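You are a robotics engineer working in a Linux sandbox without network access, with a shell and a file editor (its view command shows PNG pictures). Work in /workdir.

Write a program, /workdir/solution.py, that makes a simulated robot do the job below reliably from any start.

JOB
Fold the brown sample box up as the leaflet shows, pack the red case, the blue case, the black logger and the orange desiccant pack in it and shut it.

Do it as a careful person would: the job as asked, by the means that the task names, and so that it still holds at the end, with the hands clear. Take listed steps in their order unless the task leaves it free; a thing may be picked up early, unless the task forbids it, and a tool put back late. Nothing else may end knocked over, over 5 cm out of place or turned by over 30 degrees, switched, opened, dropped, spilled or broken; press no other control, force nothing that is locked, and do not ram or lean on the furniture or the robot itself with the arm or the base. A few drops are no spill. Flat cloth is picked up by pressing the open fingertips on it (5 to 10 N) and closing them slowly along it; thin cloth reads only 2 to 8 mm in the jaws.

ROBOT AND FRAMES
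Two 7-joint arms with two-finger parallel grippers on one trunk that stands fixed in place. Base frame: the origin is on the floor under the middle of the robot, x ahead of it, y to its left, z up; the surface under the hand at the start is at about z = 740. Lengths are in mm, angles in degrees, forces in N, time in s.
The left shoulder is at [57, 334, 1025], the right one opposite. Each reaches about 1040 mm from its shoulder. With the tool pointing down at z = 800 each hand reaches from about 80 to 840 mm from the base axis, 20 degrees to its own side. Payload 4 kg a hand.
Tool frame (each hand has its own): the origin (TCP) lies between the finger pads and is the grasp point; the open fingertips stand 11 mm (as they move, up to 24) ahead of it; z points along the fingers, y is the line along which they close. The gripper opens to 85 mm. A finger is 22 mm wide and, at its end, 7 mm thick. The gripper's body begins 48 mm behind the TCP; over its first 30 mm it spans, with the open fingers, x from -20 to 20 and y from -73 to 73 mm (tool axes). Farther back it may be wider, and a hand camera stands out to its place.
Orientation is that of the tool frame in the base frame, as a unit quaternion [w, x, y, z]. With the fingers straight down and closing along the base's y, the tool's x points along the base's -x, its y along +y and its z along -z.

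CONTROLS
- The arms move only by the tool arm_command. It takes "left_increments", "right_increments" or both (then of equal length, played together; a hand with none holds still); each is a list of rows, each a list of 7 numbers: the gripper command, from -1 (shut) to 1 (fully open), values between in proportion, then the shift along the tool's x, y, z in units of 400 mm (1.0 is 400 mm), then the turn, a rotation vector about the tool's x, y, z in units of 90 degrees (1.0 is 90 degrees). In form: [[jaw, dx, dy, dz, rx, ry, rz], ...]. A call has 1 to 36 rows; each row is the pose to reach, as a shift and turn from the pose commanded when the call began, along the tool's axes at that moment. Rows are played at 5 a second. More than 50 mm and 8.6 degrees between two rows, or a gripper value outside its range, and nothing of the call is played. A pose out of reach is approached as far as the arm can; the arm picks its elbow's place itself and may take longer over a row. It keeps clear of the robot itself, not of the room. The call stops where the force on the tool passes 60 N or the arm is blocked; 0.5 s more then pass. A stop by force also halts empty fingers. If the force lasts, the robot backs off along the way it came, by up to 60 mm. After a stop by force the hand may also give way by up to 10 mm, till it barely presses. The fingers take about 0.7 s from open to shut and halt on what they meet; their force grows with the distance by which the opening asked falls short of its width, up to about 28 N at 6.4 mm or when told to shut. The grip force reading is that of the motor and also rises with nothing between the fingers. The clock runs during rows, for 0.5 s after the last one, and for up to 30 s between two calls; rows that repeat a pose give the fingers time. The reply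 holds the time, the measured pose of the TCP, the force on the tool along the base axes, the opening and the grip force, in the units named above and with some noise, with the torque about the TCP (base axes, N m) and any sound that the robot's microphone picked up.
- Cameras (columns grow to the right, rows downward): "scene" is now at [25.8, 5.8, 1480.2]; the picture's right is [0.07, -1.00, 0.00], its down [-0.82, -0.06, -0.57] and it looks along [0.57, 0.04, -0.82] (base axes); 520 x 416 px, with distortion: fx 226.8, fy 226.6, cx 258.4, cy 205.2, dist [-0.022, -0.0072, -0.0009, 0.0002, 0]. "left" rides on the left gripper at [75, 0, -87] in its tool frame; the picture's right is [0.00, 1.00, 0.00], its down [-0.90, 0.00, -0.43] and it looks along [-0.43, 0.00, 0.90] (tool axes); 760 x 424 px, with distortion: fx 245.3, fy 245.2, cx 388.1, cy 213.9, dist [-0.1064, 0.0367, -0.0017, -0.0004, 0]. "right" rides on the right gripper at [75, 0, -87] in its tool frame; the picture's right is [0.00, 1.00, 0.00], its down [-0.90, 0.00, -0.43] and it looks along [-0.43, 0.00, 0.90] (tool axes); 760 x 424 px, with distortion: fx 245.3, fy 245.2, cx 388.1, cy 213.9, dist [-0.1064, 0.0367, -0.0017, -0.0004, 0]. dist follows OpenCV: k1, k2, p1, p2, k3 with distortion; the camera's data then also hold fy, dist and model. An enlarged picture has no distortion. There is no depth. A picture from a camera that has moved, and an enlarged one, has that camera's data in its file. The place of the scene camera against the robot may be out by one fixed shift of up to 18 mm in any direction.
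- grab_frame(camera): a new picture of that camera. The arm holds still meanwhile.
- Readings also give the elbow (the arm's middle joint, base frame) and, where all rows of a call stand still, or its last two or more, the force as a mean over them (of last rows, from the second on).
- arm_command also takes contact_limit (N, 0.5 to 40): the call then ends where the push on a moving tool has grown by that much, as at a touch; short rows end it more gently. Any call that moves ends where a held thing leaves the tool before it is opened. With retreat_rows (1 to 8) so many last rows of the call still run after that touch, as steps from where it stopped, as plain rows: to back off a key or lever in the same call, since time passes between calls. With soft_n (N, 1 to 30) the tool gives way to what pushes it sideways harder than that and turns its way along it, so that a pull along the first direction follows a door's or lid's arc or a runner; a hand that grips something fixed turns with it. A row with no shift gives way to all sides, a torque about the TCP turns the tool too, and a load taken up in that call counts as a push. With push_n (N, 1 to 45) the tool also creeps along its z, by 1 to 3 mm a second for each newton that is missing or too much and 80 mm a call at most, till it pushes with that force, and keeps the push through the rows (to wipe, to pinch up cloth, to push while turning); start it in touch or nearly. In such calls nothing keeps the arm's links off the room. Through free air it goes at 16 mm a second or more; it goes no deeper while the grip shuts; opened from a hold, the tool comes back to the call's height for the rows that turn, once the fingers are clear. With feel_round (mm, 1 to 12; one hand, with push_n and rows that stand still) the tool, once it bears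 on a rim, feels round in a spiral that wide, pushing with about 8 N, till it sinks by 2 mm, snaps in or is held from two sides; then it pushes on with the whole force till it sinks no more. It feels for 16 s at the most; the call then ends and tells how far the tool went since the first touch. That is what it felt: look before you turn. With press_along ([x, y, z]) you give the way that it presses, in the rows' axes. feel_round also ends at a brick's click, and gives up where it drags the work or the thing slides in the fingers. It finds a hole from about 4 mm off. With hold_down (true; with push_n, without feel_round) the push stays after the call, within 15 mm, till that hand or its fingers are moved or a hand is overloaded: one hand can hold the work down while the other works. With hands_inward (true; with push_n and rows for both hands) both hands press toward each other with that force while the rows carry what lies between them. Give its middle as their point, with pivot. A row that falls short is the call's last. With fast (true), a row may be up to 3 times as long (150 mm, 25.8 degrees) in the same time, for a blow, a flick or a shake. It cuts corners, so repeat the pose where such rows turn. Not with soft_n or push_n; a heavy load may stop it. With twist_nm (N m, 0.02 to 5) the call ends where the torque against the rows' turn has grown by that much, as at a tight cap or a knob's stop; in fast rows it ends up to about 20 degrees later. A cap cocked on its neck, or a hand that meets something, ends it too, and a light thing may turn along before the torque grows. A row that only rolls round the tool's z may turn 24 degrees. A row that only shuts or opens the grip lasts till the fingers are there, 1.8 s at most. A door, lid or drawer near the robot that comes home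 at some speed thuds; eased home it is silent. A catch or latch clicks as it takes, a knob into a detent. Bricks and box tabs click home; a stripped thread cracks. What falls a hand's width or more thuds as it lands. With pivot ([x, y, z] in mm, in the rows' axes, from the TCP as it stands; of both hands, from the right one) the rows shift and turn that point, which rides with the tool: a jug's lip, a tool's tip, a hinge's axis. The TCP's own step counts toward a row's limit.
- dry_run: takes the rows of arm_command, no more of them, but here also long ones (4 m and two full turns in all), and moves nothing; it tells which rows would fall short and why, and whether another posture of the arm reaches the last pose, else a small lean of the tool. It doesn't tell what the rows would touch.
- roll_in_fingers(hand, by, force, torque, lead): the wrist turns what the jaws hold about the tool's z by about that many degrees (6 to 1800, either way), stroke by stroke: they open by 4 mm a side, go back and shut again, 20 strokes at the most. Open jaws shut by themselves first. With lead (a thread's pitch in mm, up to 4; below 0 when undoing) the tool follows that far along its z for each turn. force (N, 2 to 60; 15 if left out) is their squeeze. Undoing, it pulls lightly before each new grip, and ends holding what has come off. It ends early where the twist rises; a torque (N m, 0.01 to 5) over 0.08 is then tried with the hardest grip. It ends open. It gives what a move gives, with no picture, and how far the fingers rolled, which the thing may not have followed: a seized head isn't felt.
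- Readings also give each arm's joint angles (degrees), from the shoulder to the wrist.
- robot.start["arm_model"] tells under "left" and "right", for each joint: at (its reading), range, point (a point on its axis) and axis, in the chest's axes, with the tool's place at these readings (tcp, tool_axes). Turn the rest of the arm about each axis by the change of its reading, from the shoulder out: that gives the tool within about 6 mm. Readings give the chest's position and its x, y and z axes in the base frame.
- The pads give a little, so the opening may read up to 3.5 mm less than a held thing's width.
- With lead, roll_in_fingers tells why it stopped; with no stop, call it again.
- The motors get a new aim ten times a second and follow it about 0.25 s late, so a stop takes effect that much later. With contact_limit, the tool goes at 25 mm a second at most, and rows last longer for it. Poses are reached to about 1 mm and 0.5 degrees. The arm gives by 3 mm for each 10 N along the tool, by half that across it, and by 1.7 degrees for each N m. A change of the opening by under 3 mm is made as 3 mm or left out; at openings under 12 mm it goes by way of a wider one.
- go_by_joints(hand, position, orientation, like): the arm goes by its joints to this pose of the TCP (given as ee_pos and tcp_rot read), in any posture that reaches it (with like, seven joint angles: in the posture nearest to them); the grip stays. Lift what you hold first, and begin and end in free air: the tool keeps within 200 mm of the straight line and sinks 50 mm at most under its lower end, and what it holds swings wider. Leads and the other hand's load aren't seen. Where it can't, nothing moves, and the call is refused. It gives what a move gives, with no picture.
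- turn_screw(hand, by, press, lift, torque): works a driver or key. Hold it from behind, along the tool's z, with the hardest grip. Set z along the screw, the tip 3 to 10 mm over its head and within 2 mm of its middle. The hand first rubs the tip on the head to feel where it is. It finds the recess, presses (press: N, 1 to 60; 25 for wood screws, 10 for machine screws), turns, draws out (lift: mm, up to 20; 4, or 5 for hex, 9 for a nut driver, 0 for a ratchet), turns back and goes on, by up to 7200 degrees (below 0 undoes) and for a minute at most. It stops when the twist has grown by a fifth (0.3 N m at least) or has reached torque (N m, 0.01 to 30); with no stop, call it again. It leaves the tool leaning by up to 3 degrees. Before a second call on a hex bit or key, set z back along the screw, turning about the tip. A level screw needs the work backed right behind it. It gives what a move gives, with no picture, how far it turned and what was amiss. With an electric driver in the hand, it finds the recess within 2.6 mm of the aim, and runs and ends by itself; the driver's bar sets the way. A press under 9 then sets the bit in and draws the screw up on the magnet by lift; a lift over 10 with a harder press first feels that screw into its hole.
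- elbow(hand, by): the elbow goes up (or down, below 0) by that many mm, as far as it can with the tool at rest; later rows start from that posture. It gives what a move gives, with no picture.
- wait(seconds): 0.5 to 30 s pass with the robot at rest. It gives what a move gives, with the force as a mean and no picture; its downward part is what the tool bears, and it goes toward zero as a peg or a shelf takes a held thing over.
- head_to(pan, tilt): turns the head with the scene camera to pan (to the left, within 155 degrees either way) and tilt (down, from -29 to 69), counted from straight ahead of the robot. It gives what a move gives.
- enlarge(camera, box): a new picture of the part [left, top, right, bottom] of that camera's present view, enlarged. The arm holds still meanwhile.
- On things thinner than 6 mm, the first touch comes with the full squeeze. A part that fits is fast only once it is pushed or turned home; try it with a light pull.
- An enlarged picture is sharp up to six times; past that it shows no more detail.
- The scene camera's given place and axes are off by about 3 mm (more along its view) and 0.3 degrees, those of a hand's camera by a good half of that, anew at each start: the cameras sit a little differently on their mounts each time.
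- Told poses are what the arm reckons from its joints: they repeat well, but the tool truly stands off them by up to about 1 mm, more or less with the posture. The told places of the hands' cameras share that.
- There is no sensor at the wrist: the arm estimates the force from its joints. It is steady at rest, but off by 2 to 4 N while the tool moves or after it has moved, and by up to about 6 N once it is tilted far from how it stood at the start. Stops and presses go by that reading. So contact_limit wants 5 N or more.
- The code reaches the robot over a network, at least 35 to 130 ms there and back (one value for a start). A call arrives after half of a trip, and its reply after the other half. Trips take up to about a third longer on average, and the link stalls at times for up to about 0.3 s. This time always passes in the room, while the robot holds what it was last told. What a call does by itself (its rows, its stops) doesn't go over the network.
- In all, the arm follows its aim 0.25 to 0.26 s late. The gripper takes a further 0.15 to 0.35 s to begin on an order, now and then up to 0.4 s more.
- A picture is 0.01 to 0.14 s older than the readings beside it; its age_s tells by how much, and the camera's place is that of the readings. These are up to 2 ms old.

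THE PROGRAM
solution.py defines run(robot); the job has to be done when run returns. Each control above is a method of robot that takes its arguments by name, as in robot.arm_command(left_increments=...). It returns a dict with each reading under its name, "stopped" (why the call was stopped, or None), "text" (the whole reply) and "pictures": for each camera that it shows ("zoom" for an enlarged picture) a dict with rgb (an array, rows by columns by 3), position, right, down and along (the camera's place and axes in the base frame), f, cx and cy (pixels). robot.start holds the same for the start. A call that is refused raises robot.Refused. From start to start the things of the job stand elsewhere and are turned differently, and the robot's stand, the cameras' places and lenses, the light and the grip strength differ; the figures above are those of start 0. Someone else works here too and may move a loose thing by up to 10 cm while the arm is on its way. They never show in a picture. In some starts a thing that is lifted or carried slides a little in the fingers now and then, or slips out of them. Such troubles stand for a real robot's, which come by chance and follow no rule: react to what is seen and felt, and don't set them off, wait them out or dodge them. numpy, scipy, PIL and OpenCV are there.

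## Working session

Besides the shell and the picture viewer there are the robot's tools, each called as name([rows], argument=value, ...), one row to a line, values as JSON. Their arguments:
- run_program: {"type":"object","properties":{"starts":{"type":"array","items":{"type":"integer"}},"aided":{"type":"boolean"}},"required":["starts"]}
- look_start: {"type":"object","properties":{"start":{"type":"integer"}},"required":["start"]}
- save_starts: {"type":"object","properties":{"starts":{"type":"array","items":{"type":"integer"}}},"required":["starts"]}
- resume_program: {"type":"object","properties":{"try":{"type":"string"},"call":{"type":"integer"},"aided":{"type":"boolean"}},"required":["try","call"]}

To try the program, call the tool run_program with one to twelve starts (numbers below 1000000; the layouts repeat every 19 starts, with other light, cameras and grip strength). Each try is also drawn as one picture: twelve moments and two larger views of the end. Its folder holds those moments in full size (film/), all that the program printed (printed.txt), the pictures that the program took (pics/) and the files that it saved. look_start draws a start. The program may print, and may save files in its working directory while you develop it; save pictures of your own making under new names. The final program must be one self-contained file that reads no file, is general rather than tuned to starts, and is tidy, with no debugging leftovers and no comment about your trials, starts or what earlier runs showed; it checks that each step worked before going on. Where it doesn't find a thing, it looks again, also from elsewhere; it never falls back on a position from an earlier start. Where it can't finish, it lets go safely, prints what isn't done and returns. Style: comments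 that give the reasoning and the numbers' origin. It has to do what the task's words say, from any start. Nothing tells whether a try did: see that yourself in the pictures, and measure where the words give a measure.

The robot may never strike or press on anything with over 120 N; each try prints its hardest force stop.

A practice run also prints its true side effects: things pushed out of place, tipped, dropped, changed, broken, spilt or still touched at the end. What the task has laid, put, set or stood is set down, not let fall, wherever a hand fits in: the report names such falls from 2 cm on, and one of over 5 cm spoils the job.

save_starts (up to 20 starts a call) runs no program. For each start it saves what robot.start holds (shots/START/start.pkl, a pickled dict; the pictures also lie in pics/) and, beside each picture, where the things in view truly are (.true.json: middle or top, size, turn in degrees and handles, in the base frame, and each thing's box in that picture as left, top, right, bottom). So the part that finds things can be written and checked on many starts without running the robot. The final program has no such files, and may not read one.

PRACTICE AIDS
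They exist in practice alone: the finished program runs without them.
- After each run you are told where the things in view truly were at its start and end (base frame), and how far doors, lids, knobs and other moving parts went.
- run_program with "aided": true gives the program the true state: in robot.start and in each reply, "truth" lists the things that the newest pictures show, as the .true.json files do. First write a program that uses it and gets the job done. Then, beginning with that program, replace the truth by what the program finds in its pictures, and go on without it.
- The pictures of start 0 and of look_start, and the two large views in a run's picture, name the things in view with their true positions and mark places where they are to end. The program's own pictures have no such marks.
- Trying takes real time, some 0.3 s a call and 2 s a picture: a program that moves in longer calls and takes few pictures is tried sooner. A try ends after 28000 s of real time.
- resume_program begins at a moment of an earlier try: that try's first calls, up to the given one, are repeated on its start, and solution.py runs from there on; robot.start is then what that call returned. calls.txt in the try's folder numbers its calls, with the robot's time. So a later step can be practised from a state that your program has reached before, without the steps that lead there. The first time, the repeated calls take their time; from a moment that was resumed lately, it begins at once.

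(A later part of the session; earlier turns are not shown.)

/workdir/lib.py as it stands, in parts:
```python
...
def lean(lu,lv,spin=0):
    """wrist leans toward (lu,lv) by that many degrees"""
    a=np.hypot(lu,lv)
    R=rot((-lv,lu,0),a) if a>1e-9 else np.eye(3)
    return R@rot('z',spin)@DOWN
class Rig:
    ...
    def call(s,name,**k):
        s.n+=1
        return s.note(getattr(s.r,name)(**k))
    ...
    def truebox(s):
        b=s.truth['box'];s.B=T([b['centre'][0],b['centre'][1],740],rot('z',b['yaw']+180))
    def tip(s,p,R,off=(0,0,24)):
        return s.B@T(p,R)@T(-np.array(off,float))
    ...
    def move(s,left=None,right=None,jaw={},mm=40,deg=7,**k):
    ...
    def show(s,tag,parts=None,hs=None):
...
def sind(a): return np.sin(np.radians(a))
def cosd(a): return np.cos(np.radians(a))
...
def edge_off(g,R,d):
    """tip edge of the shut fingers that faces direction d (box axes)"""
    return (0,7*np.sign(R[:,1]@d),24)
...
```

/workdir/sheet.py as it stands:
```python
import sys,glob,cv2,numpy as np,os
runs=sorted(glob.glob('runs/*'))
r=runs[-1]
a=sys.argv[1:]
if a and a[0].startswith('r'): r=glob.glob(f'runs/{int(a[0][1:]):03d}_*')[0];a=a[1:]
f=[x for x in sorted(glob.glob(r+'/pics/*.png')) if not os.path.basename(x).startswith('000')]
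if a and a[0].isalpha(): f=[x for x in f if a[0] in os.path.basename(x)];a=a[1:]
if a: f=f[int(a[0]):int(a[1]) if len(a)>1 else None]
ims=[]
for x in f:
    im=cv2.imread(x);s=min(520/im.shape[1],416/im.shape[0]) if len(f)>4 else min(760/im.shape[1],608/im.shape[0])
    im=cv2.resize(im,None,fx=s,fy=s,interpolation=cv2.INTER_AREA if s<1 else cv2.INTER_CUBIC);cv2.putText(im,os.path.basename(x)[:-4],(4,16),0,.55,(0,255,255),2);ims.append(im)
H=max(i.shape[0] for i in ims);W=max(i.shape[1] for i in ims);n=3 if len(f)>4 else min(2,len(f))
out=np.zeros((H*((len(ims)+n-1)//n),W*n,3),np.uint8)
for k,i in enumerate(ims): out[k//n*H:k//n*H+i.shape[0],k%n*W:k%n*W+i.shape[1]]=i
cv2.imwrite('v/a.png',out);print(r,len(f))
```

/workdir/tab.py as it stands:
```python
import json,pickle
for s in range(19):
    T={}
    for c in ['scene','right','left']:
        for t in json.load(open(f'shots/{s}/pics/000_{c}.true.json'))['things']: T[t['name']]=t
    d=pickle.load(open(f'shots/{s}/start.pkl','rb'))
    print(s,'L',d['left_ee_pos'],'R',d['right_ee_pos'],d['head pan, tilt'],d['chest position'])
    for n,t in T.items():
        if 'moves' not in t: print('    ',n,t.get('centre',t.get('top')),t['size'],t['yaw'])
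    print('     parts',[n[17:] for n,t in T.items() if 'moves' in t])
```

View /workdir/start0/pics/000_scene.png

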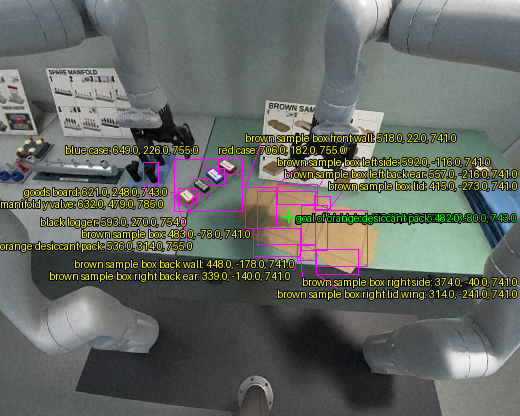

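View /workdir/v/flat.png

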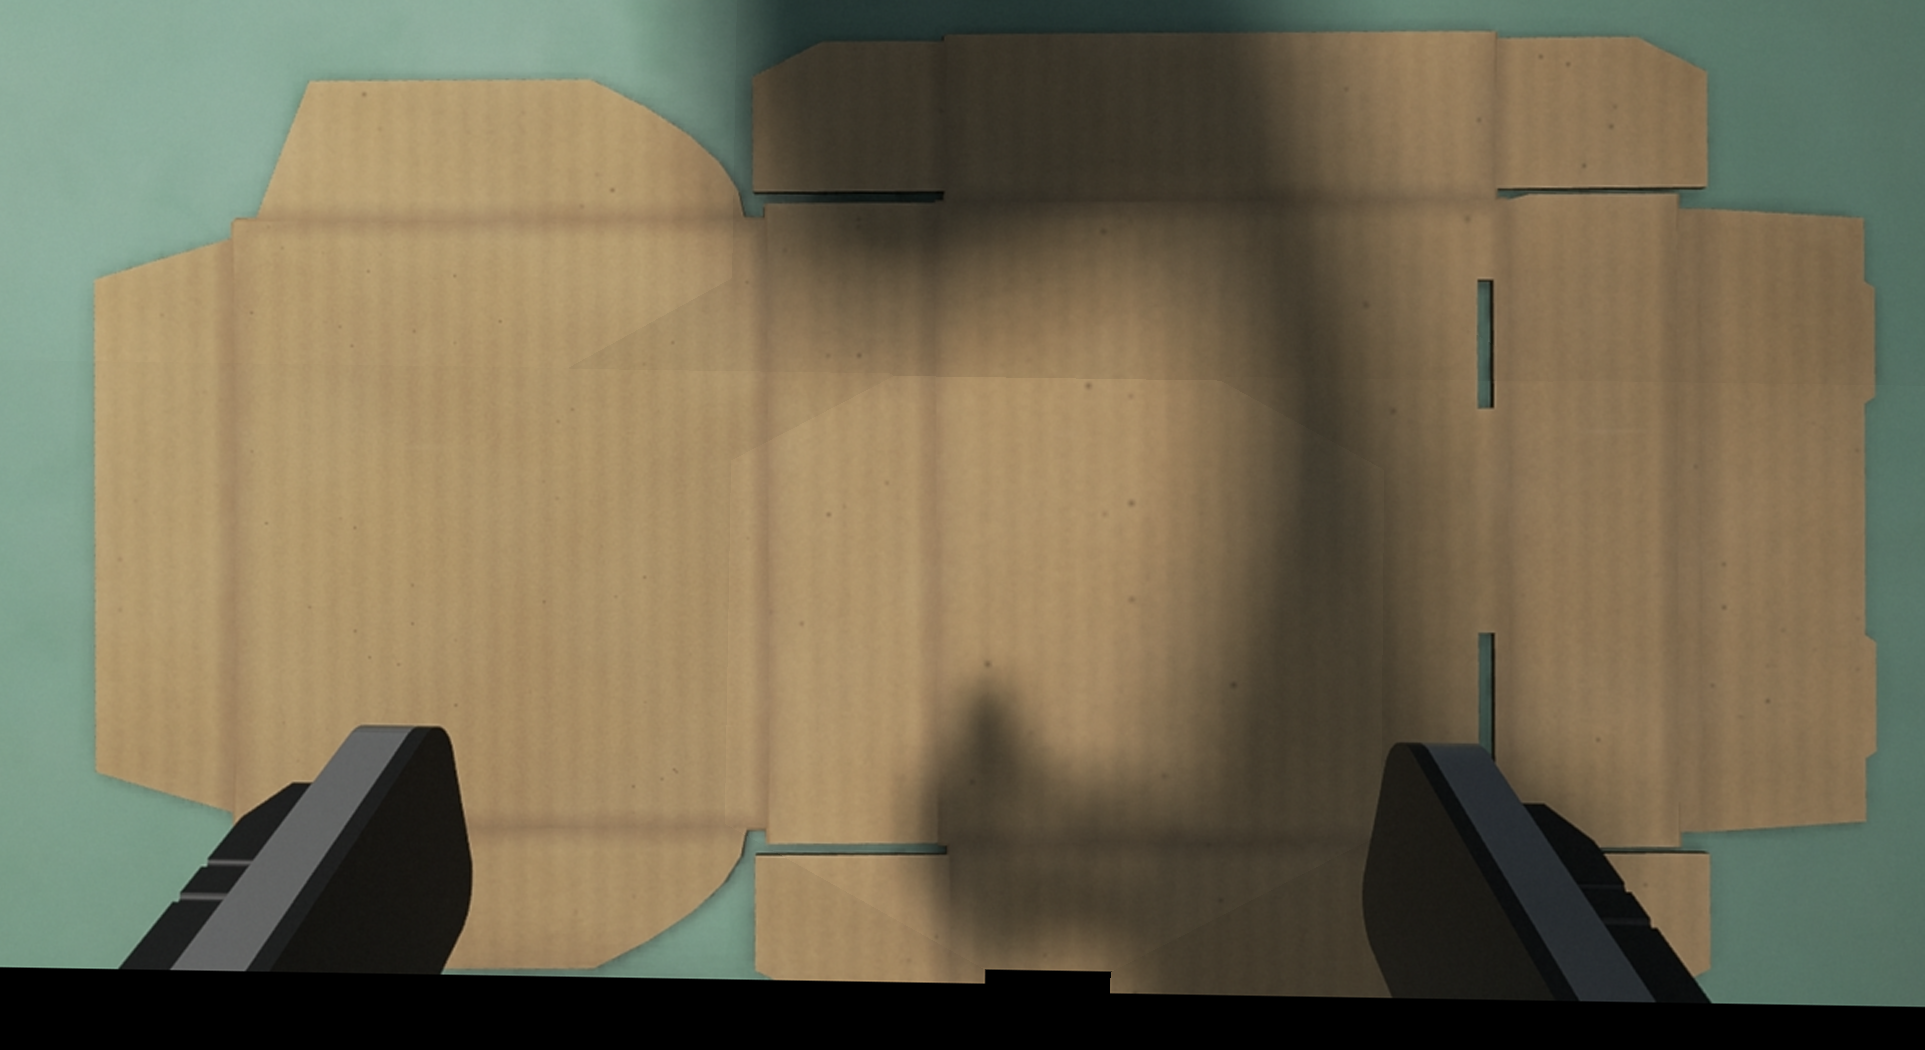

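```bash
cd /workdir && ls v runs runs/001*/pics runs/002*/pics; python3 tab.py; cat shots/0/pics/000_scene.true.json | head -60
```

```text
runs:
002_start1
003_start1
004_start1
005_start1
006_start1
007_start1
008_start1
009_start1
010_start1
011_start1
012_start18
013_start18
014_start18

runs/002_start1/pics:
000_left.json
000_left.png
000_right.json
000_right.png
000_scene.json
000_scene.png
003_scene.json
003_scene.png
004_zoom.json
004_zoom.png
005_zoom.json
005_zoom.png
006_zoom.json
006_zoom.png
007_zoom.json
007_zoom.png
008_zoom.json
008_zoom.png
009_zoom.json
009_zoom.png

v:
a.png
b.png
flat.png
0 L [470.7, 271.8, 1039.3] R [443.7, -120.5, 1047.8] [4.0, 55.3] [-0.1, -0.1, 1024.8]
     brown sample box [483.0, -78.0, 741.0] [183.0, 163.0, 3.0] 161.0
     red case [706.0, 182.0, 755.0] [74.0, 42.0, 19.0] 55.0
     brown sample box inside [482.0, -80.0, 743.0] [156.0, 126.0] 161.0
     blue case [649.0, 226.0, 755.0] [74.0, 42.0, 19.0] 48.0
     black logger [593.0, 270.0, 754.0] [68.0, 34.0, 17.0] 54.0
     orange desiccant pack [536.0, 314.0, 755.0] [60.0, 40.0, 18.0] 50.0
     goods board [621.0, 248.0, 743.0] [104.0, 284.0, 6.0] 52.0
     manifold y valve [632.0, 479.0, 785.0] [30.0, 68.0, 78.0] 90.0
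     parts ['back wall', 'right back ear', 'right side', 'left back ear', 'left side', 'lid', 'front wall', 'right lid wing']
1 L [461.3, 287.8, 1041.2] R [533.3, -107.2, 986.7] [-1.8, 62.5] [0.1, -0.1, 1024.9]
     brown sample box [504.0, -158.0, 741.0] [183.0, 163.0, 3.0] -179.0
     red case [476.0, 166.0, 755.0] [74.0, 42.0, 19.0] -88.0
     brown sample box inside [504.0, -159.0, 743.0] [156.0, 126.0] -179.0
     blue case [548.0, 165.0, 755.0] [74.0, 42.0, 19.0] -95.0
     black logger [620.0, 164.0, 754.0] [68.0, 34.0, 17.0] -89.0
     orange desiccant pack [692.0, 163.0, 755.0] [60.0, 40.0, 18.0] -93.0
     leaflet [776.0, -190.0, 873.0] [420.0, 193.0, 265.0] -101.0
     parts ['front wall', 'wall top', 'left side', 'left front ear', 'inner wall', 'right side', 'right front ear', 'back wall', 'left back ear']
2 L [482.6, 247.9, 991.8] R [519.1, -161.8, 990.3] [-20.6, 63.7] [0.1, 0.0, 1024.7]
     brown sample box [461.0, -154.0, 741.0] [183.0, 163.0, 3.0] 148.0
     red case [422.0, 135.0, 755.0] [74.0, 42.0, 19.0] -79.0
     brown sample box inside [460.0, -156.0, 743.0] [156.0, 126.0] 148.0
     blue case [494.0, 145.0, 755.0] [74.0, 42.0, 19.0] -86.0
     black logger [565.0, 155.0, 754.0] [68.0, 34.0, 17.0] -80.0
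     orange desiccant pack [636.0, 165.0, 755.0] [60.0, 40.0, 18.0] -84.0
     goods board [529.0, 150.0, 743.0] [104.0, 284.0, 6.0] -82.0
     manifold y valve [582.0, 429.0, 785.0] [30.0, 68.0, 78.0] 90.0
     parts ['left side', 'front wall', 'left front ear', 'wall top', 'back wall', 'left back ear', 'inner wall', 'right side']
3 L [418.4, 192.0, 1080.5] R [431.0, -158.7, 1075.9] [-3.4, 58.3] [-0.1, -0.1, 1024.9]
     brown sample box [432.0, -142.0, 741.0] [183.0, 163.0, 3.0] -156.0
     red case [633.0, 176.0, 755.0] [74.0, 42.0, 19.0] 100.0
     brown sample box inside [433.0, -144.0, 743.0] [156.0, 126.0] -156.0
     blue case [562.0, 167.0, 755.0] [74.0, 42.0, 19.0] 93.0
     black logger [490.0, 157.0, 754.0] [68.0, 34.0, 17.0] 99.0
     orange desiccant pack [419.0, 148.0, 755.0] [60.0, 40.0, 18.0] 95.0
     goods board [526.0, 162.0, 743.0] [104.0, 284.0, 6.0] 97.0
     parts ['back wall', 'right side', 'front wall', 'left side', 'right back ear', 'wall top', 'left back ear', 'right front ear', 'left front ear']
4 L [542.8, 314.5, 1000.4] R [501.6, -207.7, 1011.2] [-10.9, 64.0] [0.0, -0.2, 1024.7]
     brown sample box [470.0, -160.0, 741.0] [183.0, 163.0, 3.0] -156.0
     red case [733.0, 135.0, 755.0] [74.0, 42.0, 19.0] 82.0
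     brown sample box inside [470.0, -162.0, 743.0] [156.0, 126.0] -156.0
     blue case [662.0, 148.0, 755.0] [74.0, 42.0, 19.0] 75.0
     black logger [592.0, 162.0, 754.0] [68.0, 34.0, 17.0] 81.0
     orange desiccant pack [521.0, 176.0, 755.0] [60.0, 40.0, 18.0] 77.0
     manifold y valve [732.0, 429.0, 785.0] [30.0, 68.0, 78.0] 90.0
     goods board [627.0, 155.0, 743.0] [104.0, 284.0, 6.0] 79.0
     parts ['back wall', 'left back ear', 'left side', 'right back ear', 'right side', 'lid']
5 L [519.8, 350.7, 1003.9] R [521.2, -153.8, 977.9] [0.3, 43.7] [-0.2, 0.1, 1024.7]
     brown sample box [533.0, -80.0, 741.0] [183.0, 163.0, 3.0] 157.0
     red case [508.0, 195.0, 755.0] [74.0, 42.0, 19.0] -79.0
     brown sample box inside [532.0, -81.0, 743.0] [156.0, 126.0] 157.0
     blue case [579.0, 205.0, 755.0] [74.0, 42.0, 19.0] -86.0
     black logger [650.0, 215.0, 754.0] [68.0, 34.0, 17.0] -80.0
     orange desiccant pack [721.0, 226.0, 755.0] [60.0, 40.0, 18.0] -84.0
     manifold y valve [682.0, 479.0, 785.0] [30.0, 68.0, 78.0] 90.0
     parts ['back wall', 'left back ear', 'left side', 'lid', 'right back ear', 'right side', 'left lid wing', 'front wall', 'right lid wing']
6 L [451.3, 88.3, 1075.2] R [463.5, -283.7, 1038.8] [-15.5, 64.7] [-0.0, -0.0, 1024.7]
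     brown sample box [362.0, -241.0, 741.0] [183.0, 163.0, 3.0] -164.0
     red case [687.0, 35.0, 755.0] [74.0, 42.0, 19.0] 85.0
     brown sample box inside [363.0, -243.0, 743.0] [156.0, 126.0] -164.0
     blue case [616.0, 44.0, 755.0] [74.0, 42.0, 19.0] 78.0
     black logger [544.0, 54.0, 754.0] [68.0, 34.0, 17.0] 84.0
     orange desiccant pack [473.0, 63.0, 755.0] [60.0, 40.0, 18.0] 80.0
     leaflet [655.0, -294.0, 873.0] [420.0, 193.0, 265.0] -89.0
     goods board [580.0, 49.0, 743.0] [104.0, 284.0, 6.0] 82.0
     parts ['left back ear', 'left side', 'back wall', 'left lid wing', 'lid', 'left front ear', 'front wall', 'right back ear']
7 L [512.5, 181.2, 987.0] R [559.1, -281.9, 972.8] [-20.5, 53.5] [-0.1, 0.0, 1024.8]
     brown sample box [495.0, -130.0, 741.0] [183.0, 163.0, 3.0] 167.0
     red case [574.0, 129.0, 755.0] [74.0, 42.0, 19.0] -86.0
     brown sample box inside [494.0, -132.0, 743.0] [156.0, 126.0] 167.0
     blue case [646.0, 130.0, 755.0] [74.0, 42.0, 19.0] -93.0
     black logger [718.0, 132.0, 754.0] [68.0, 34.0, 17.0] -87.0
     orange desiccant pack [790.0, 134.0, 755.0] [60.0, 40.0, 18.0] -91.0
     leaflet [763.0, -198.0, 873.0] [420.0, 193.0, 265.0] -90.0
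     goods board [682.0, 131.0, 743.0] [104.0, 284.0, 6.0] -89.0
     parts ['left back ear', 'left lid wing', 'back wall', 'lid', 'left side', 'inner wall', 'lid flap', 'wall top']
8 L [475.1, 264.5, 1022.6] R [504.2, -204.4, 1027.4] [-13.8, 47.4] [0.0, -0.1, 1024.9]
     brown sample box [491.0, -186.0, 741.0] [183.0, 163.0, 3.0] -177.0
     red case [558.0, 140.0, 755.0] [74.0, 42.0, 19.0] -67.0
     brown sample box inside [491.0, -188.0, 743.0] [156.0, 126.0] -177.0
     blue case [626.0, 164.0, 755.0] [74.0, 42.0, 19.0] -74.0
     black logger [693.0, 189.0, 754.0] [68.0, 34.0, 17.0] -68.0
     orange desiccant pack [761.0, 213.0, 755.0] [60.0, 40.0, 18.0] -72.0
     manifold y valve [632.0, 429.0, 785.0] [30.0, 68.0, 78.0] 90.0
     parts ['back wall', 'left side', 'front wall', 'right side', 'left back ear', 'wall top', 'right back ear', 'left front ear', 'right front ear']
9 L [489.4, 235.6, 1001.5] R [467.0, -278.1, 1078.4] [-6.3, 47.1] [0.0, -0.1, 1024.8]
     brown sample box [458.0, -215.0, 741.0] [183.0, 163.0, 3.0] 169.0
     red case [601.0, 157.0, 755.0] [74.0, 42.0, 19.0] -106.0
     brown sample box inside [458.0, -217.0, 743.0] [156.0, 126.0] 169.0
     blue case [669.0, 133.0, 755.0] [74.0, 42.0, 19.0] -113.0
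     black logger [737.0, 109.0, 754.0] [68.0, 34.0, 17.0] -107.0
     orange desiccant pack [805.0, 85.0, 755.0] [60.0, 40.0, 18.0] -111.0
     manifold y valve [732.0, 379.0, 785.0] [30.0, 68.0, 78.0] 90.0
     goods board [703.0, 121.0, 743.0] [104.0, 284.0, 6.0] -109.0
     parts ['back wall', 'left back ear', 'left side', 'right back ear', 'lid', 'right side']
10 L [463.4, 284.6, 1070.5] R [508.8, -190.2, 1042.9] [8.9, 58.9] [0.0, 0.1, 1024.8]
     brown sample box [445.0, -183.0, 741.0] [183.0, 163.0, 3.0] 149.0
     red case [432.0, 126.0, 755.0] [74.0, 42.0, 19.0] -74.0
     brown sample box inside [445.0, -184.0, 743.0] [156.0, 126.0] 149.0
     blue case [502.0, 143.0, 755.0] [74.0, 42.0, 19.0] -81.0
     black logger [572.0, 159.0, 754.0] [68.0, 34.0, 17.0] -75.0
     orange desiccant pack [642.0, 176.0, 755.0] [60.0, 40.0, 18.0] -79.0
     leaflet [739.0, -205.0, 873.0] [420.0, 193.0, 265.0] -88.0
     manifold y valve [582.0, 429.0, 785.0] [30.0, 68.0, 78.0] 90.0
     parts ['left side', 'front wall', 'left front ear', 'wall top', 'left back ear', 'back wall', 'inner wall', 'right side']
11 L [506.5, 197.2, 1050.2] R [512.3, -181.2, 1026.1] [0.6, 58.0] [0.1, 0.1, 1025.0]
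     brown sample box [402.0, -173.0, 741.0] [183.0, 163.0, 3.0] 157.0
     red case [420.0, 85.0, 755.0] [74.0, 42.0, 19.0] -64.0
     brown sample box inside [401.0, -174.0, 743.0] [156.0, 126.0] 157.0
     blue case [486.0, 114.0, 755.0] [74.0, 42.0, 19.0] -71.0
     black logger [552.0, 142.0, 754.0] [68.0, 34.0, 17.0] -65.0
     orange desiccant pack [618.0, 171.0, 755.0] [60.0, 40.0, 18.0] -69.0
     goods board [519.0, 128.0, 743.0] [104.0, 284.0, 6.0] -67.0
     leaflet [754.0, -249.0, 873.0] [420.0, 193.0, 265.0] -92.0
     manifold y valve [582.0, 379.0, 785.0] [30.0, 68.0, 78.0] 90.0
     parts ['left side', 'left front ear', 'front wall', 'left back ear', 'wall top', 'inner wall', 'back wall']
12 L [472.5, 268.2, 999.5] R [438.8, -138.0, 1043.6] [-3.9, 67.4] [-0.1, 0.1, 1024.9]
     brown sample box [501.0, -159.0, 741.0] [183.0, 163.0, 3.0] 163.0
     red case [340.0, 157.0, 755.0] [74.0, 42.0, 19.0] -63.0
     brown sample box inside [500.0, -160.0, 743.0] [156.0, 126.0] 163.0
     blue case [406.0, 186.0, 755.0] [74.0, 42.0, 19.0] -70.0
     black logger [472.0, 215.0, 754.0] [68.0, 34.0, 17.0] -64.0
     orange desiccant pack [538.0, 243.0, 755.0] [60.0, 40.0, 18.0] -68.0
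     goods board [439.0, 200.0, 743.0] [104.0, 284.0, 6.0] -66.0
     manifold y valve [682.0, 429.0, 785.0] [30.0, 68.0, 78.0] 90.0
     parts ['right side', 'right front ear', 'right back ear', 'front wall', 'back wall', 'wall top']
13 L [516.4, 170.7, 978.8] R [540.0, -318.6, 1004.3] [-20.1, 52.1] [-0.2, 0.1, 1024.7]
     brown sample box [459.0, -264.0, 741.0] [183.0, 163.0, 3.0] 164.0
     red case [383.0, 114.0, 755.0] [74.0, 42.0, 19.0] -98.0
     brown sample box inside [459.0, -265.0, 743.0] [156.0, 126.0] 164.0
     blue case [454.0, 100.0, 755.0] [74.0, 42.0, 19.0] -105.0
     black logger [524.0, 86.0, 754.0] [68.0, 34.0, 17.0] -99.0
     orange desiccant pack [595.0, 73.0, 755.0] [60.0, 40.0, 18.0] -103.0
     goods board [489.0, 93.0, 743.0] [104.0, 284.0, 6.0] -101.0
     manifold y valve [582.0, 401.0, 785.0] [30.0, 68.0, 78.0] 90.0
     leaflet [725.0, -254.0, 873.0] [420.0, 193.0, 265.0] -95.0
     parts ['left side', 'left back ear', 'back wall', 'left front ear', 'front wall']
14 L [487.3, 241.6, 1041.5] R [513.2, -178.8, 1045.9] [-3.0, 58.9] [-0.0, 0.1, 1024.6]
     brown sample box [461.0, -169.0, 741.0] [183.0, 163.0, 3.0] 179.0
     red case [357.0, 148.0, 755.0] [74.0, 42.0, 19.0] -78.0
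     brown sample box inside [461.0, -171.0, 743.0] [156.0, 126.0] 179.0
     blue case [428.0, 159.0, 755.0] [74.0, 42.0, 19.0] -85.0
     black logger [499.0, 170.0, 754.0] [68.0, 34.0, 17.0] -79.0
     orange desiccant pack [571.0, 180.0, 755.0] [60.0, 40.0, 18.0] -83.0
     leaflet [721.0, -207.0, 873.0] [420.0, 193.0, 265.0] -87.0
     goods board [464.0, 164.0, 743.0] [104.0, 284.0, 6.0] -81.0
     manifold y valve [582.0, 429.0, 785.0] [30.0, 68.0, 78.0] 90.0
     parts ['left side', 'back wall', 'left back ear', 'front wall', 'left front ear', 'wall top', 'right side']
15 L [522.8, 148.3, 1010.3] R [508.6, -191.7, 994.4] [-16.2, 61.4] [-0.3, 0.3, 1024.9]
     brown sample box [358.0, -205.0, 741.0] [183.0, 163.0, 3.0] 172.0
     red case [588.0, 73.0, 755.0] [74.0, 42.0, 19.0] 97.0
     brown sample box inside [358.0, -206.0, 743.0] [156.0, 126.0] 172.0
     blue case [516.0, 68.0, 755.0] [74.0, 42.0, 19.0] 90.0
     black logger [445.0, 63.0, 754.0] [68.0, 34.0, 17.0] 96.0
     orange desiccant pack [373.0, 59.0, 755.0] [60.0, 40.0, 18.0] 92.0
     leaflet [656.0, -283.0, 873.0] [420.0, 193.0, 265.0] -104.0
     goods board [480.0, 66.0, 743.0] [104.0, 284.0, 6.0] 94.0
     manifold y valve [632.0, 329.0, 785.0] [30.0, 68.0, 78.0] 90.0
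     parts ['left side', 'left front ear', 'left back ear', 'front wall', 'wall top', 'inner wall']
16 L [489.0, 237.0, 1029.8] R [478.1, -258.6, 993.9] [2.8, 50.5] [-0.1, 0.1, 1024.8]
     brown sample box [501.0, -171.0, 741.0] [183.0, 163.0, 3.0] 179.0
     red case [456.0, 88.0, 755.0] [74.0, 42.0, 19.0] -88.0
     brown sample box inside [501.0, -173.0, 743.0] [156.0, 126.0] 179.0
     blue case [528.0, 87.0, 755.0] [74.0, 42.0, 19.0] -95.0
     black logger [600.0, 86.0, 754.0] [68.0, 34.0, 17.0] -89.0
     orange desiccant pack [672.0, 84.0, 755.0] [60.0, 40.0, 18.0] -93.0
     manifold y valve [632.0, 379.0, 785.0] [30.0, 68.0, 78.0] 90.0
     parts ['back wall', 'right back ear', 'lid', 'right side', 'left back ear', 'right lid wing', 'left side', 'left lid wing', 'front wall']
17 L [524.0, 367.9, 1021.1] R [441.3, -129.0, 1050.4] [2.4, 62.2] [-0.0, -0.1, 1024.8]
     brown sample box [381.0, -164.0, 741.0] [183.0, 163.0, 3.0] -169.0
     red case [271.0, 187.0, 755.0] [74.0, 42.0, 19.0] -80.0
     brown sample box inside [381.0, -166.0, 743.0] [156.0, 126.0] -169.0
     blue case [342.0, 195.0, 755.0] [74.0, 42.0, 19.0] -87.0
     black logger [414.0, 203.0, 754.0] [68.0, 34.0, 17.0] -81.0
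     orange desiccant pack [485.0, 212.0, 755.0] [60.0, 40.0, 18.0] -85.0
     manifold y valve [632.0, 501.0, 785.0] [30.0, 68.0, 78.0] 90.0
     valve board [585.0, 465.0, 751.0] [160.0, 220.0, 22.0] -90.0
     leaflet [669.0, -165.0, 873.0] [420.0, 193.0, 265.0] -86.0
     parts ['left side', 'left front ear', 'front wall', 'wall top']
18 L [490.6, 233.0, 1001.3] R [505.2, -199.5, 997.9] [1.3, 53.9] [0.1, -0.1, 1024.7]
     brown sample box [479.0, -130.0, 741.0] [183.0, 163.0, 3.0] 176.0
     red case [416.0, 157.0, 755.0] [74.0, 42.0, 19.0] -92.0
     brown sample box inside [479.0, -132.0, 743.0] [156.0, 126.0] 176.0
     blue case [487.0, 151.0, 755.0] [74.0, 42.0, 19.0] -99.0
     black logger [559.0, 144.0, 754.0] [68.0, 34.0, 17.0] -93.0
     orange desiccant pack [631.0, 138.0, 755.0] [60.0, 40.0, 18.0] -97.0
     goods board [523.0, 148.0, 743.0] [104.0, 284.0, 6.0] -95.0
     manifold y valve [582.0, 429.0, 785.0] [30.0, 68.0, 78.0] 90.0
     parts ['back wall', 'left back ear', 'left side', 'lid', 'right back ear', 'left lid wing', 'right side', 'front wall']
{"time_s": 0.0, "things": [{"name": "brown sample box", "centre": [483.0, -78.0, 741.0], "size": [183.0, 163.0, 3.0], "yaw": 161.0, "tilt": 0, "foot_top_z": [740.0, 743.0], "box": [257, 191, 315, 244]}, {"name": "red case", "centre": [706.0, 182.0, 755.0], "size": [74.0, 42.0, 19.0], "yaw": 55.0, "tilt": 0, "foot_top_z": [746.0, 765.0], "box": [218, 159, 237, 174]}, {"name": "brown sample box inside", "top": [482.0, -80.0, 743.0], "size": [156.0, 126.0], "yaw": 161.0}, {"name": "blue case", "centre": [649.0, 226.0, 755.0], "size": [74.0, 42.0, 19.0], "yaw": 48.0, "tilt": 0, "foot_top_z": [746.0, 765.0], "box": [205, 168, 224, 185]}, {"name": "black logger", "centre": [593.0, 270.0, 754.0], "size": [68.0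, 34.0, 17.0], "yaw": 54.0, "tilt": 0, "foot_top_z": [746.0, 763.0], "box": [193, 179, 211, 194]}, {"name": "orange desiccant pack", "centre": [536.0, 314.0, 755.0], "size": [60.0, 40.0, 18.0], "yaw": 50.0, "tilt": 0, "foot_top_z": [746.0, 764.0], "box": [178, 188, 196, 204]}, {"name": "brown sample box back wall", "centre": [448.0, -178.0, 741.0], "moves": "turns", "axis": [-0.94, 0.33, 0.0], "pivot": [456.0, -155.0, 741.0], "now": -0.0, "shut_open": [90.0, 0.0], "box": [301, 205, 327, 250]}, {"name": "brown sample box right back ear", "centre": [339.0, -140.0, 741.0], "handles": [[336.0, -160.0, 741.0]], "moves": "turns", "axis": [-0.94, 0.33, 0.0], "pivot": [347.0, -114.0, 741.0], "now": 0.0, "shut_open": [90.0, 0.0], "box": [297, 245, 315, 260]}, {"name": "brown sample box right side", "centre": [374.0, -40.0, 741.0], "moves": "turns", "axis": [0.33, 0.94, 0.0], "pivot": [396.0, -48.0, 741.0], "now": 0.0, "shut_open": [90.0, 0.0], "box": [253, 228, 300, 256]}, {"name": "goods board", "centre": [621.0, 248.0, 743.0], "size": [104.0, 284.0, 6.0], "yaw": 52.0, "tilt": 0, "foot_top_z": [740.0, 746.0], "box": [174, 159, 242, 211]}, {"name": "brown sample box left back ear", "centre": [557.0, -216.0, 741.0], "handles": [[541.0, -232.0, 741.0]], "moves": "turns", "axis": [-0.94, 0.33, 0.0], "pivot": [567.0, -190.0, 741.0], "now": 0.0, "shut_open": [90.0, 0.0], "box": [314, 196, 330, 209]}, {"name": "brown sample box left side", "centre": [592.0, -116.0, 741.0], "moves": "turns", "axis": [-0.33, -0.94, 0.0], "pivot": [569.0, -108.0, 741.0], "now": 0.0, "shut_open": [90.0, 0.0], "box": [277, 184, 317, 204]}, {"name": "brown sample box lid", "centre": [415.0, -273.0, 741.0], "moves": "turns", "axis": [-0.94, 0.33, 0.0], "pivot": [440.0, -201.0, 741.0], "now": 0.0, "shut_open":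 [90.0, 0.0], "box": [315, 210, 367, 266]}, {"name": "brown sample box front wall", "centre": [518.0, 22.0, 741.0], "moves": "turns", "axis": [0.94, -0.33, 0.0], "pivot": [510.0, -1.0, 741.0], "now": -0.0, "shut_open": [90.0, 0.0], "box": [245, 187, 276, 228]}, {"name": "brown sample box right lid wing", "centre": [314.0, -241.0, 741.0], "handles": [[298.0, -247.0, 741.0]], "moves": "turns", "axis": [0.33, 0.94, 0.0], "pivot": [333.0, -244.0, 741.0], "now": 0.0, "shut_open": [90.0, 0.0], "box": [316, 249, 358, 274]}, {"name": "manifold y valve", "centre": [632.0, 479.0, 785.0], "size": [30.0, 68.0, 78.0], "yaw": 90.0, "tilt": 0, "foot_top_z": [746.0, 824.0], "box": [143, 162, 158, 184]}]}ls: cannot access 'runs/001*/pics': No such file or directory
```

```bash
cd /workdir && python3 sheet.py r2 zoom
```

```text
runs/002_start1 6
```

View /workdir/v/a.png

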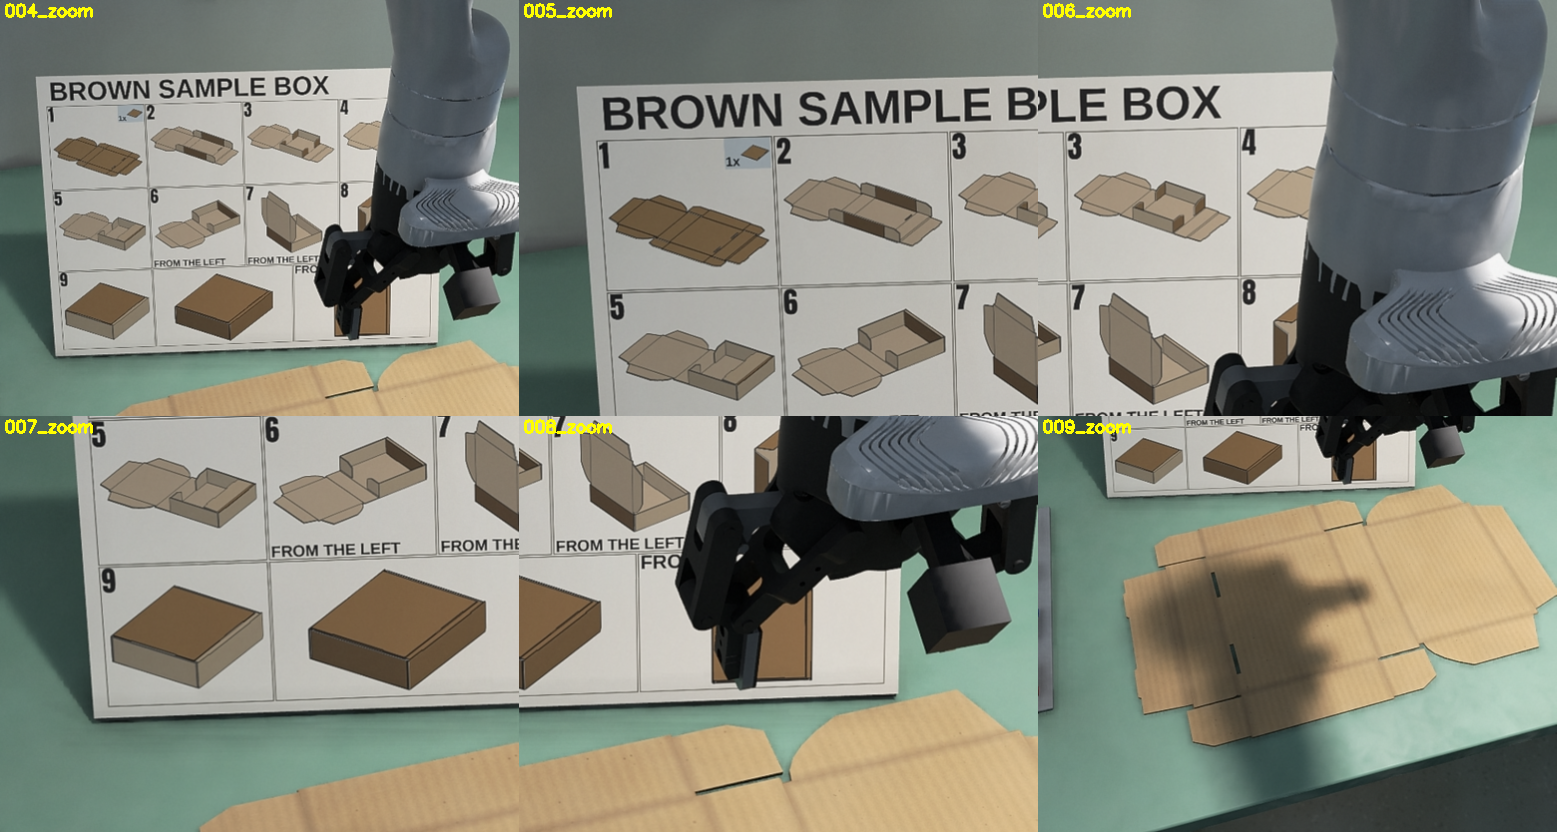

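```bash
cd /workdir && ls runs/012_start18 runs/013_start18; for r in 012 013; do echo == $r; cat runs/${r}_start18/printed.txt | cut -c1-220 | head -24; done; f=$(ls runs/012_start18/*.py 2>/dev/null); echo $f; [ -n "$f" ] && sed -n '/^def run/,$p' $f; cat runs/012_start18/calls.txt | head -30
```

```text
runs/012_start18:
calls.txt
film
film.png
pics
printed.txt
solution.py

runs/013_start18:
calls.txt
film
film.png
pics
printed.txt
solution.py
== 012
8 hold: L[26.7  0.6 -9.8] e[ 2.4  1.1 17.4] F[-5.   6.  28.3] R[  -0.6 -229.6  196.3] e[-0.6  0.4  0.3] F[-0.7  2.6  0.8] |  box[480.0, -133.0, 741.0]176.0 t0
12 down: R[-135.7    0.2    3.1] e[-0.5  0.2  0.4] F[-1.5  1.2  2.7] | rs=0
13 push: R[-126.4   -1.4    3. ] e[-5.  -1.4  0.3] F[-8.   0.2  6.3] | rs=-0
14 a5: R[-125.    -2.4    5.1] e[-3.6 -2.2 -1.4] F[-7.  -2.  -0.8] | rs=2
15 a10: R[-124.5   -2.6    9. ] e[-3.8 -2.5 -1.4] F[-5.  -2.4 -0.3] | rs=6
16 a20: R[-118.1    0.4   18.2] e[0.6 0.4 0.4] F[-0.6 -0.4  2.7] | rs=0
17 a30: R[-115.5    0.5   24.7] e[-0.3  0.4 -0.1] F[0.3 0.4 0.4] | rs=0
18 a45: R[-107.9    0.2   34.4] e[-0.   0.2  0.4] F[ 0.9 -0.2  0.5] | rs=0
19 rest: R[-144.6    0.5   12.2] e[0.5 0.6 0. ] F[2.2 0.1 0.5] | rs=0
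== 013
8 hold: L[ 26.7  -2.4 -10. ] e[ 2.4 -2.4 28.2] F[-10.8   6.8  39. ] R[  -0.6 -229.5  196.8] e[-0.6  0.5  0.8] F[-0.4  2.5  1. ] |  box[481.0, -132.0, 741.0]176.0 t0
12 down: R[-151.1    0.1   -0.2] e[0.9 0.2 0.3] F[-0.5  0.4  3.3] | rs=0
13 push: R[-139.    -1.7   -0.3] e[-10.4  -1.6   0.7] F[-18.5   0.8  10.9] | rs=-0
14 a8: R[-137.3   -2.3    2. ] e[-9.3 -2.1 -2.7] F[-15.7   1.    0. ] | rs=3
15 a16: R[-136.4   -2.3    7.4] e[-9.7 -2.1 -3. ] F[-17.    0.8  -0.5] | rs=9
16 a24: R[-134.6   -2.4   12. ] e[-10.2  -2.3  -3.8] F[-17.    1.3  -1.5] | rs=15
17 a32: R[-132.    -2.6   18.5] e[-10.7  -2.4  -2.3] F[-17.8   0.5   1.2] | rs=24
18 a45: R[-125.9   -2.5   27.5] e[-11.5  -2.2  -0.7] F[-19.6  -1.8   7.4] | rs=36
19 rest: R[-160.7    0.3    8.8] e[ 1.3  0.3 -1.2] F[ 2.9 -0.3 -0.3] | rs=14
21 peak65: R[-120.7    0.3   35.8] e[-0.3  0.3 -1. ] F[ 0.9  1.2 -0.2] | rs=15
22 rest: R[-154.4   -0.1    0.3] e[-0.1 -0.1 -0.2] F[0.2 0.7 2.2] | rs=15
23 peak95: R[-96.4  -0.2  41. ] e[-0.1 -0.1 -0.3] F[0.5 0.2 1.1] | rs=15
24 rest: R[-154.6   -0.5    0.5] e[-0.2 -0.5 -0.2] F[1.3 0.3 3. ] | rs=15
25 peak95: R[-96.9  -0.2  40.9] e[-0.6 -0.1 -0.4] F[-0.6  0.4  0.7] | rs=15
26 held: R[-97.1  -0.2  40.9] e[-0.8 -0.2 -0.4] F[-0.8  0.4  0.6] | rs=15
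27 rest: R[-154.4   -0.2    0.6] e[-0.1 -0.2 -0.1] F[2.7 0.6 1.3] | rs=15
28 peak125: R[-76.2  -0.5  33.8] e[-0.1 -0.4 -1. ] F[-0.1  1.   1. ] | rs=15
29 rest: R[-153.8   -0.4    0.4] e[ 0.6 -0.4 -0.3] F[ 0.4 -0.6  2.5] | rs=15
30 peak125: R[-76.1  -0.7  34.1] e[ 0.  -0.6 -0.7] F[0.4 0.3 2.4] | rs=15
31 rest: R[-153.1    0.6    0.9] e[ 1.2  0.6 -0.2] F[2.5 0.1 3. ] | rs=15
32 peak155: R[-63.3   1.   20.3] e[-1.8  1.   1.3] F[-6.9  1.5  3. ] | rs=15
33 rest: R[-153.6   -0.     0.8] e[ 0.7 -0.  -0.3] F[ 0.8 -1.8  0.1] | rs=15
34 peak180: R[-61.    1.4   5.4] e[-4.5  1.4  3.5] F[-12.1  -1.   11. ] | rs=15
35 rest: R[-154.1    0.4    0.4] e[ 0.3  0.5 -0.4] F[0.7 1.2 0.6] | rs=15
runs/012_start18/solution.py
def run(robot):
    g=Rig(robot);g.truebox()
    g.call('head_to',pan=-18,tilt=58)
    park(g,'right')
    hold(g,'left',25,0,lean(5,5,180))
    h='right';o=np.array([-91.5,0,0]);out=np.array([-1.,0,0]);L=48.5
    S=lambda t:g.show(t,['rs'],['right'])
    def Q(x,z,l=12,w=20):
        R=lean(*(out[:2]*l),-270);return g.tip(o+out*x+[0,0,z],R,(0,w/2*np.sign(R[:,1]@out),reach(w)))
    go(g,h,Q(L+8,12),20);g.truebox()
    g.move(right=Q(L+5,0.5),mm=6);S('down')
    g.move(right=Q(L-9,0.5),mm=3);S('push')
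    for a in (5,10,20,30,45):
        g.move(right=Q(L*cosd(a)-9,.5+.85*L*sind(a),12+a*.3),mm=3);S(f'a{a}')
    g.move(right=Q(L+15,10),mm=5);S('rest')
    if g.truth['right side']['now']<8: return
    def P(th,r=41,l=10):
        R=lean(*(out[:2]*l),-270)
        x=r*cosd(th)+1.5*sind(th);z=1.5+r*sind(th)-1.5*cosd(th)
        if th<90: x=L*cosd(th)+1.5
        return g.tip(o+out*x+[0,0,z],R,edge_off(g,R,-out))
    g.move(right=[raised(g.cmd[h],30),raised(P(10),30)@T((0,0,0))],jaw={h:-1})
    for peak,wait in ((65,0),(95,0),(95,20),(125,0),(125,0),(155,0),(180,0),(180,20)):
        a0=g.truth['right side']['now']-12
        g.truebox()
        M=P(a0);M[:3,3]+=g.B[:3,:3]@out*6
        g.move(right=[raised(M,40),M,*[P(a) for a in np.linspace(a0,peak,12)]],mm=8);S(f'peak{peak}')
        if wait: g.call('wait',seconds=wait);S('held')
        g.move(right=[*[P(a) for a in np.linspace(peak,a0+10,12)],M],mm=8);S('rest')
    g.call('wait',seconds=30);S('30s')
1 1.3 s head_to
2 3.1 s arm_command
3 3.9 s arm_command
4 8.8 s arm_command
5 10.6 s arm_command
6 11.9 s arm_command
7 12.9 s arm_command
8 13.7 s arm_command
9 14.5 s arm_command
10 19.9 s arm_command
11 24.2 s arm_command
12 25.4 s arm_command
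13 27.0 s arm_command
14 28.0 s arm_command
15 28.9 s arm_command
16 30.1 s arm_command
17 31.3 s arm_command
18 32.7 s arm_command
19 34.9 s arm_command
```

```bash
cd /workdir && sed -n '/^def run/,$p' runs/013_start18/solution.py | head -22; cut -c1-200 runs/014_start18/printed.txt
```

```text
def run(robot):
    g=Rig(robot);g.truebox()
    g.call('head_to',pan=-18,tilt=58)
    park(g,'right')
    hold(g,'left',25,0,lean(6,0,180),F=38)
    h='right';o=np.array([-91.5,0,0]);out=np.array([-1.,0,0]);L=48.5
    S=lambda t:g.show(t,['rs'],['right'])
    def Q(x,z,l=0):
        R=lean(*(out[:2]*l),-270);return g.tip(o+out*x+[0,0,z],R,edge_off(g,R,-out))
    go(g,h,Q(L+8,12),0);g.truebox()
    g.move(right=Q(L+5,-.5),mm=6);S('down')
    g.move(right=Q(L-19,-1),mm=3);S('push')
    for a in (8,16,24,32,45):
        g.move(right=Q(L*cosd(a)-19,-1+.85*L*sind(a)),mm=3);S(f'a{a}')
    g.move(right=Q(L+15,10),mm=5);S('rest')
    if g.truth['right side']['now']<8: return
    def P(th,r=41,l=10):
        R=lean(*(out[:2]*l),-270)
        x=r*cosd(th)+1.5*sind(th);z=1.5+r*sind(th)-1.5*cosd(th)
        if th<90: x=L*cosd(th)+1.5
        return g.tip(o+out*x+[0,0,z],R,edge_off(g,R,-out))
    g.move(right=[raised(g.cmd[h],30),raised(P(10),30)@T((0,0,0))],jaw={h:-1})
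1 peak65: R[-117.2   -1.    38.3] e[-3.7 -0.9  2.6] F[-8.1 -0.5  7.6] | rs=69
2 rest: R[-157.3   -0.7    7.7] e[-0.3 -0.6  0.9] F[ 0.1 -0.7  0.5] | rs=32
3 peak95: R[-93.   -1.1  42.1] e[-1.5 -1.   1.3] F[-1.2 -1.6  1.9] | rs=97
4 rest: R[-157.7   -0.2    7.2] e[-0.7 -0.2  0.4] F[ 1.   0.2 -0.1] | rs=48
5 peak95: R[-93.   -0.2  42.3] e[-1.5 -0.1  1.4] F[-3.3 -1.5  0.7] | rs=97
6 held: R[-92.8  -0.2  42.2] e[-1.3 -0.1  1.3] F[-3.  -1.5  0.5] | rs=98
7 rest: R[-157.5   -0.2    7.3] e[-0.5 -0.1  0.5] F[2.3 0.9 0.3] | rs=56
8 peak125: R[-72.9   0.4  34.3] e[-0.8  0.4  2.3] F[-1.9 -1.   4.3] | rs=126
9 rest: R[-157.8   -0.2    7.3] e[-0.9 -0.2  0.5] F[2.4 0.3 2.3] | rs=63
10 peak125: R[-72.9   0.5  34. ] e[-0.8  0.5  2. ] F[-3.9 -0.2  5.9] | rs=126
11 rest: R[-157.9   -0.8    7.2] e[-1.  -0.8  0.4] F[1.4 0.4 0.1] | rs=52
12 peak155: R[-63.9   0.2  24. ] e[-4.3  0.2  9.4] F[-12.5  -1.5  21.6] | rs=144
13 rest: R[-157.5   -0.6    7.1] e[-0.6 -0.6  0.3] F[-0.  -0.9  0.3] | rs=75
14 peak180: R[-58.7   0.2  13.9] e[-2.5  0.1 16.8] F[-13.3  -6.3  35. ] | rs=161
15 rest: R[-157.4    0.     7.5] e[-0.5  0.   0.7] F[1.  1.  1.7] | rs=84
16 peak180: R[-59.5   0.4  13. ] e[-3.1  0.3 15.9] F[-15.1  -4.2  35.1] | rs=161
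17 held: R[-60.7   1.5  12.5] e[-3.9  1.4 15.5] F[-14.9  -2.6  37.8] | rs=162
18 rest: R[-157.8   -0.3    7.2] e[-0.9 -0.3  0.4] F[ 2.7  2.2 -0.1] | rs=97
19 30s: R[-157.4   -0.1    7.6] e[-0.5 -0.1  0.8] F[ 2.7  2.3 -0.1] | rs=97
```

```bash
cd /workdir && cat > exp.py <<'EOF'
def run(robot):
    g=Rig(robot);g.truebox()
    h='right';o=np.array([-91.5,0,0]);out=np.array([-1.,0,0]);L=48.5
    S=lambda t:g.show(t,['rs','rfe','rbe'],['right'])
    def Q(x,z,l=10):
        R=lean(*(out[:2]*l),-270);return g.tip(o+out*x+[0,0,z],R,edge_off(g,R,-out))
    def P(th,i=7,r=41):
        if th<90: return Q(L*cosd(th)+1.5-i,max(3,L*sind(th)-7))
        return Q(r*cosd(th)+(1.5-i*.4)*sind(th),1.5+r*sind(th)-(1.5-i*.4)*cosd(th))
    for peak,wait in ((124,0),(124,0),(124,5),(124,15),(124,30),(124,60),(124,120),(124,0)):
        a0=g.truth['right side']['now']
        g.truebox()
        M=Q(L+10,8)
        g.move(right=[M,*[P(a) for a in np.linspace(a0,peak,12)]],mm=8);S(f'peak{peak} {wait}')
        while wait>0: g.call('wait',seconds=min(30,wait));wait-=30
        g.move(right=[*[P(a) for a in np.linspace(peak,91,4)],Q(L+10,42)],mm=6);S('rest')
        g.call('wait',seconds=10);S('10s')
EOF
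cat lib.py exp.py > solution.py
```

```text
(no output)
```

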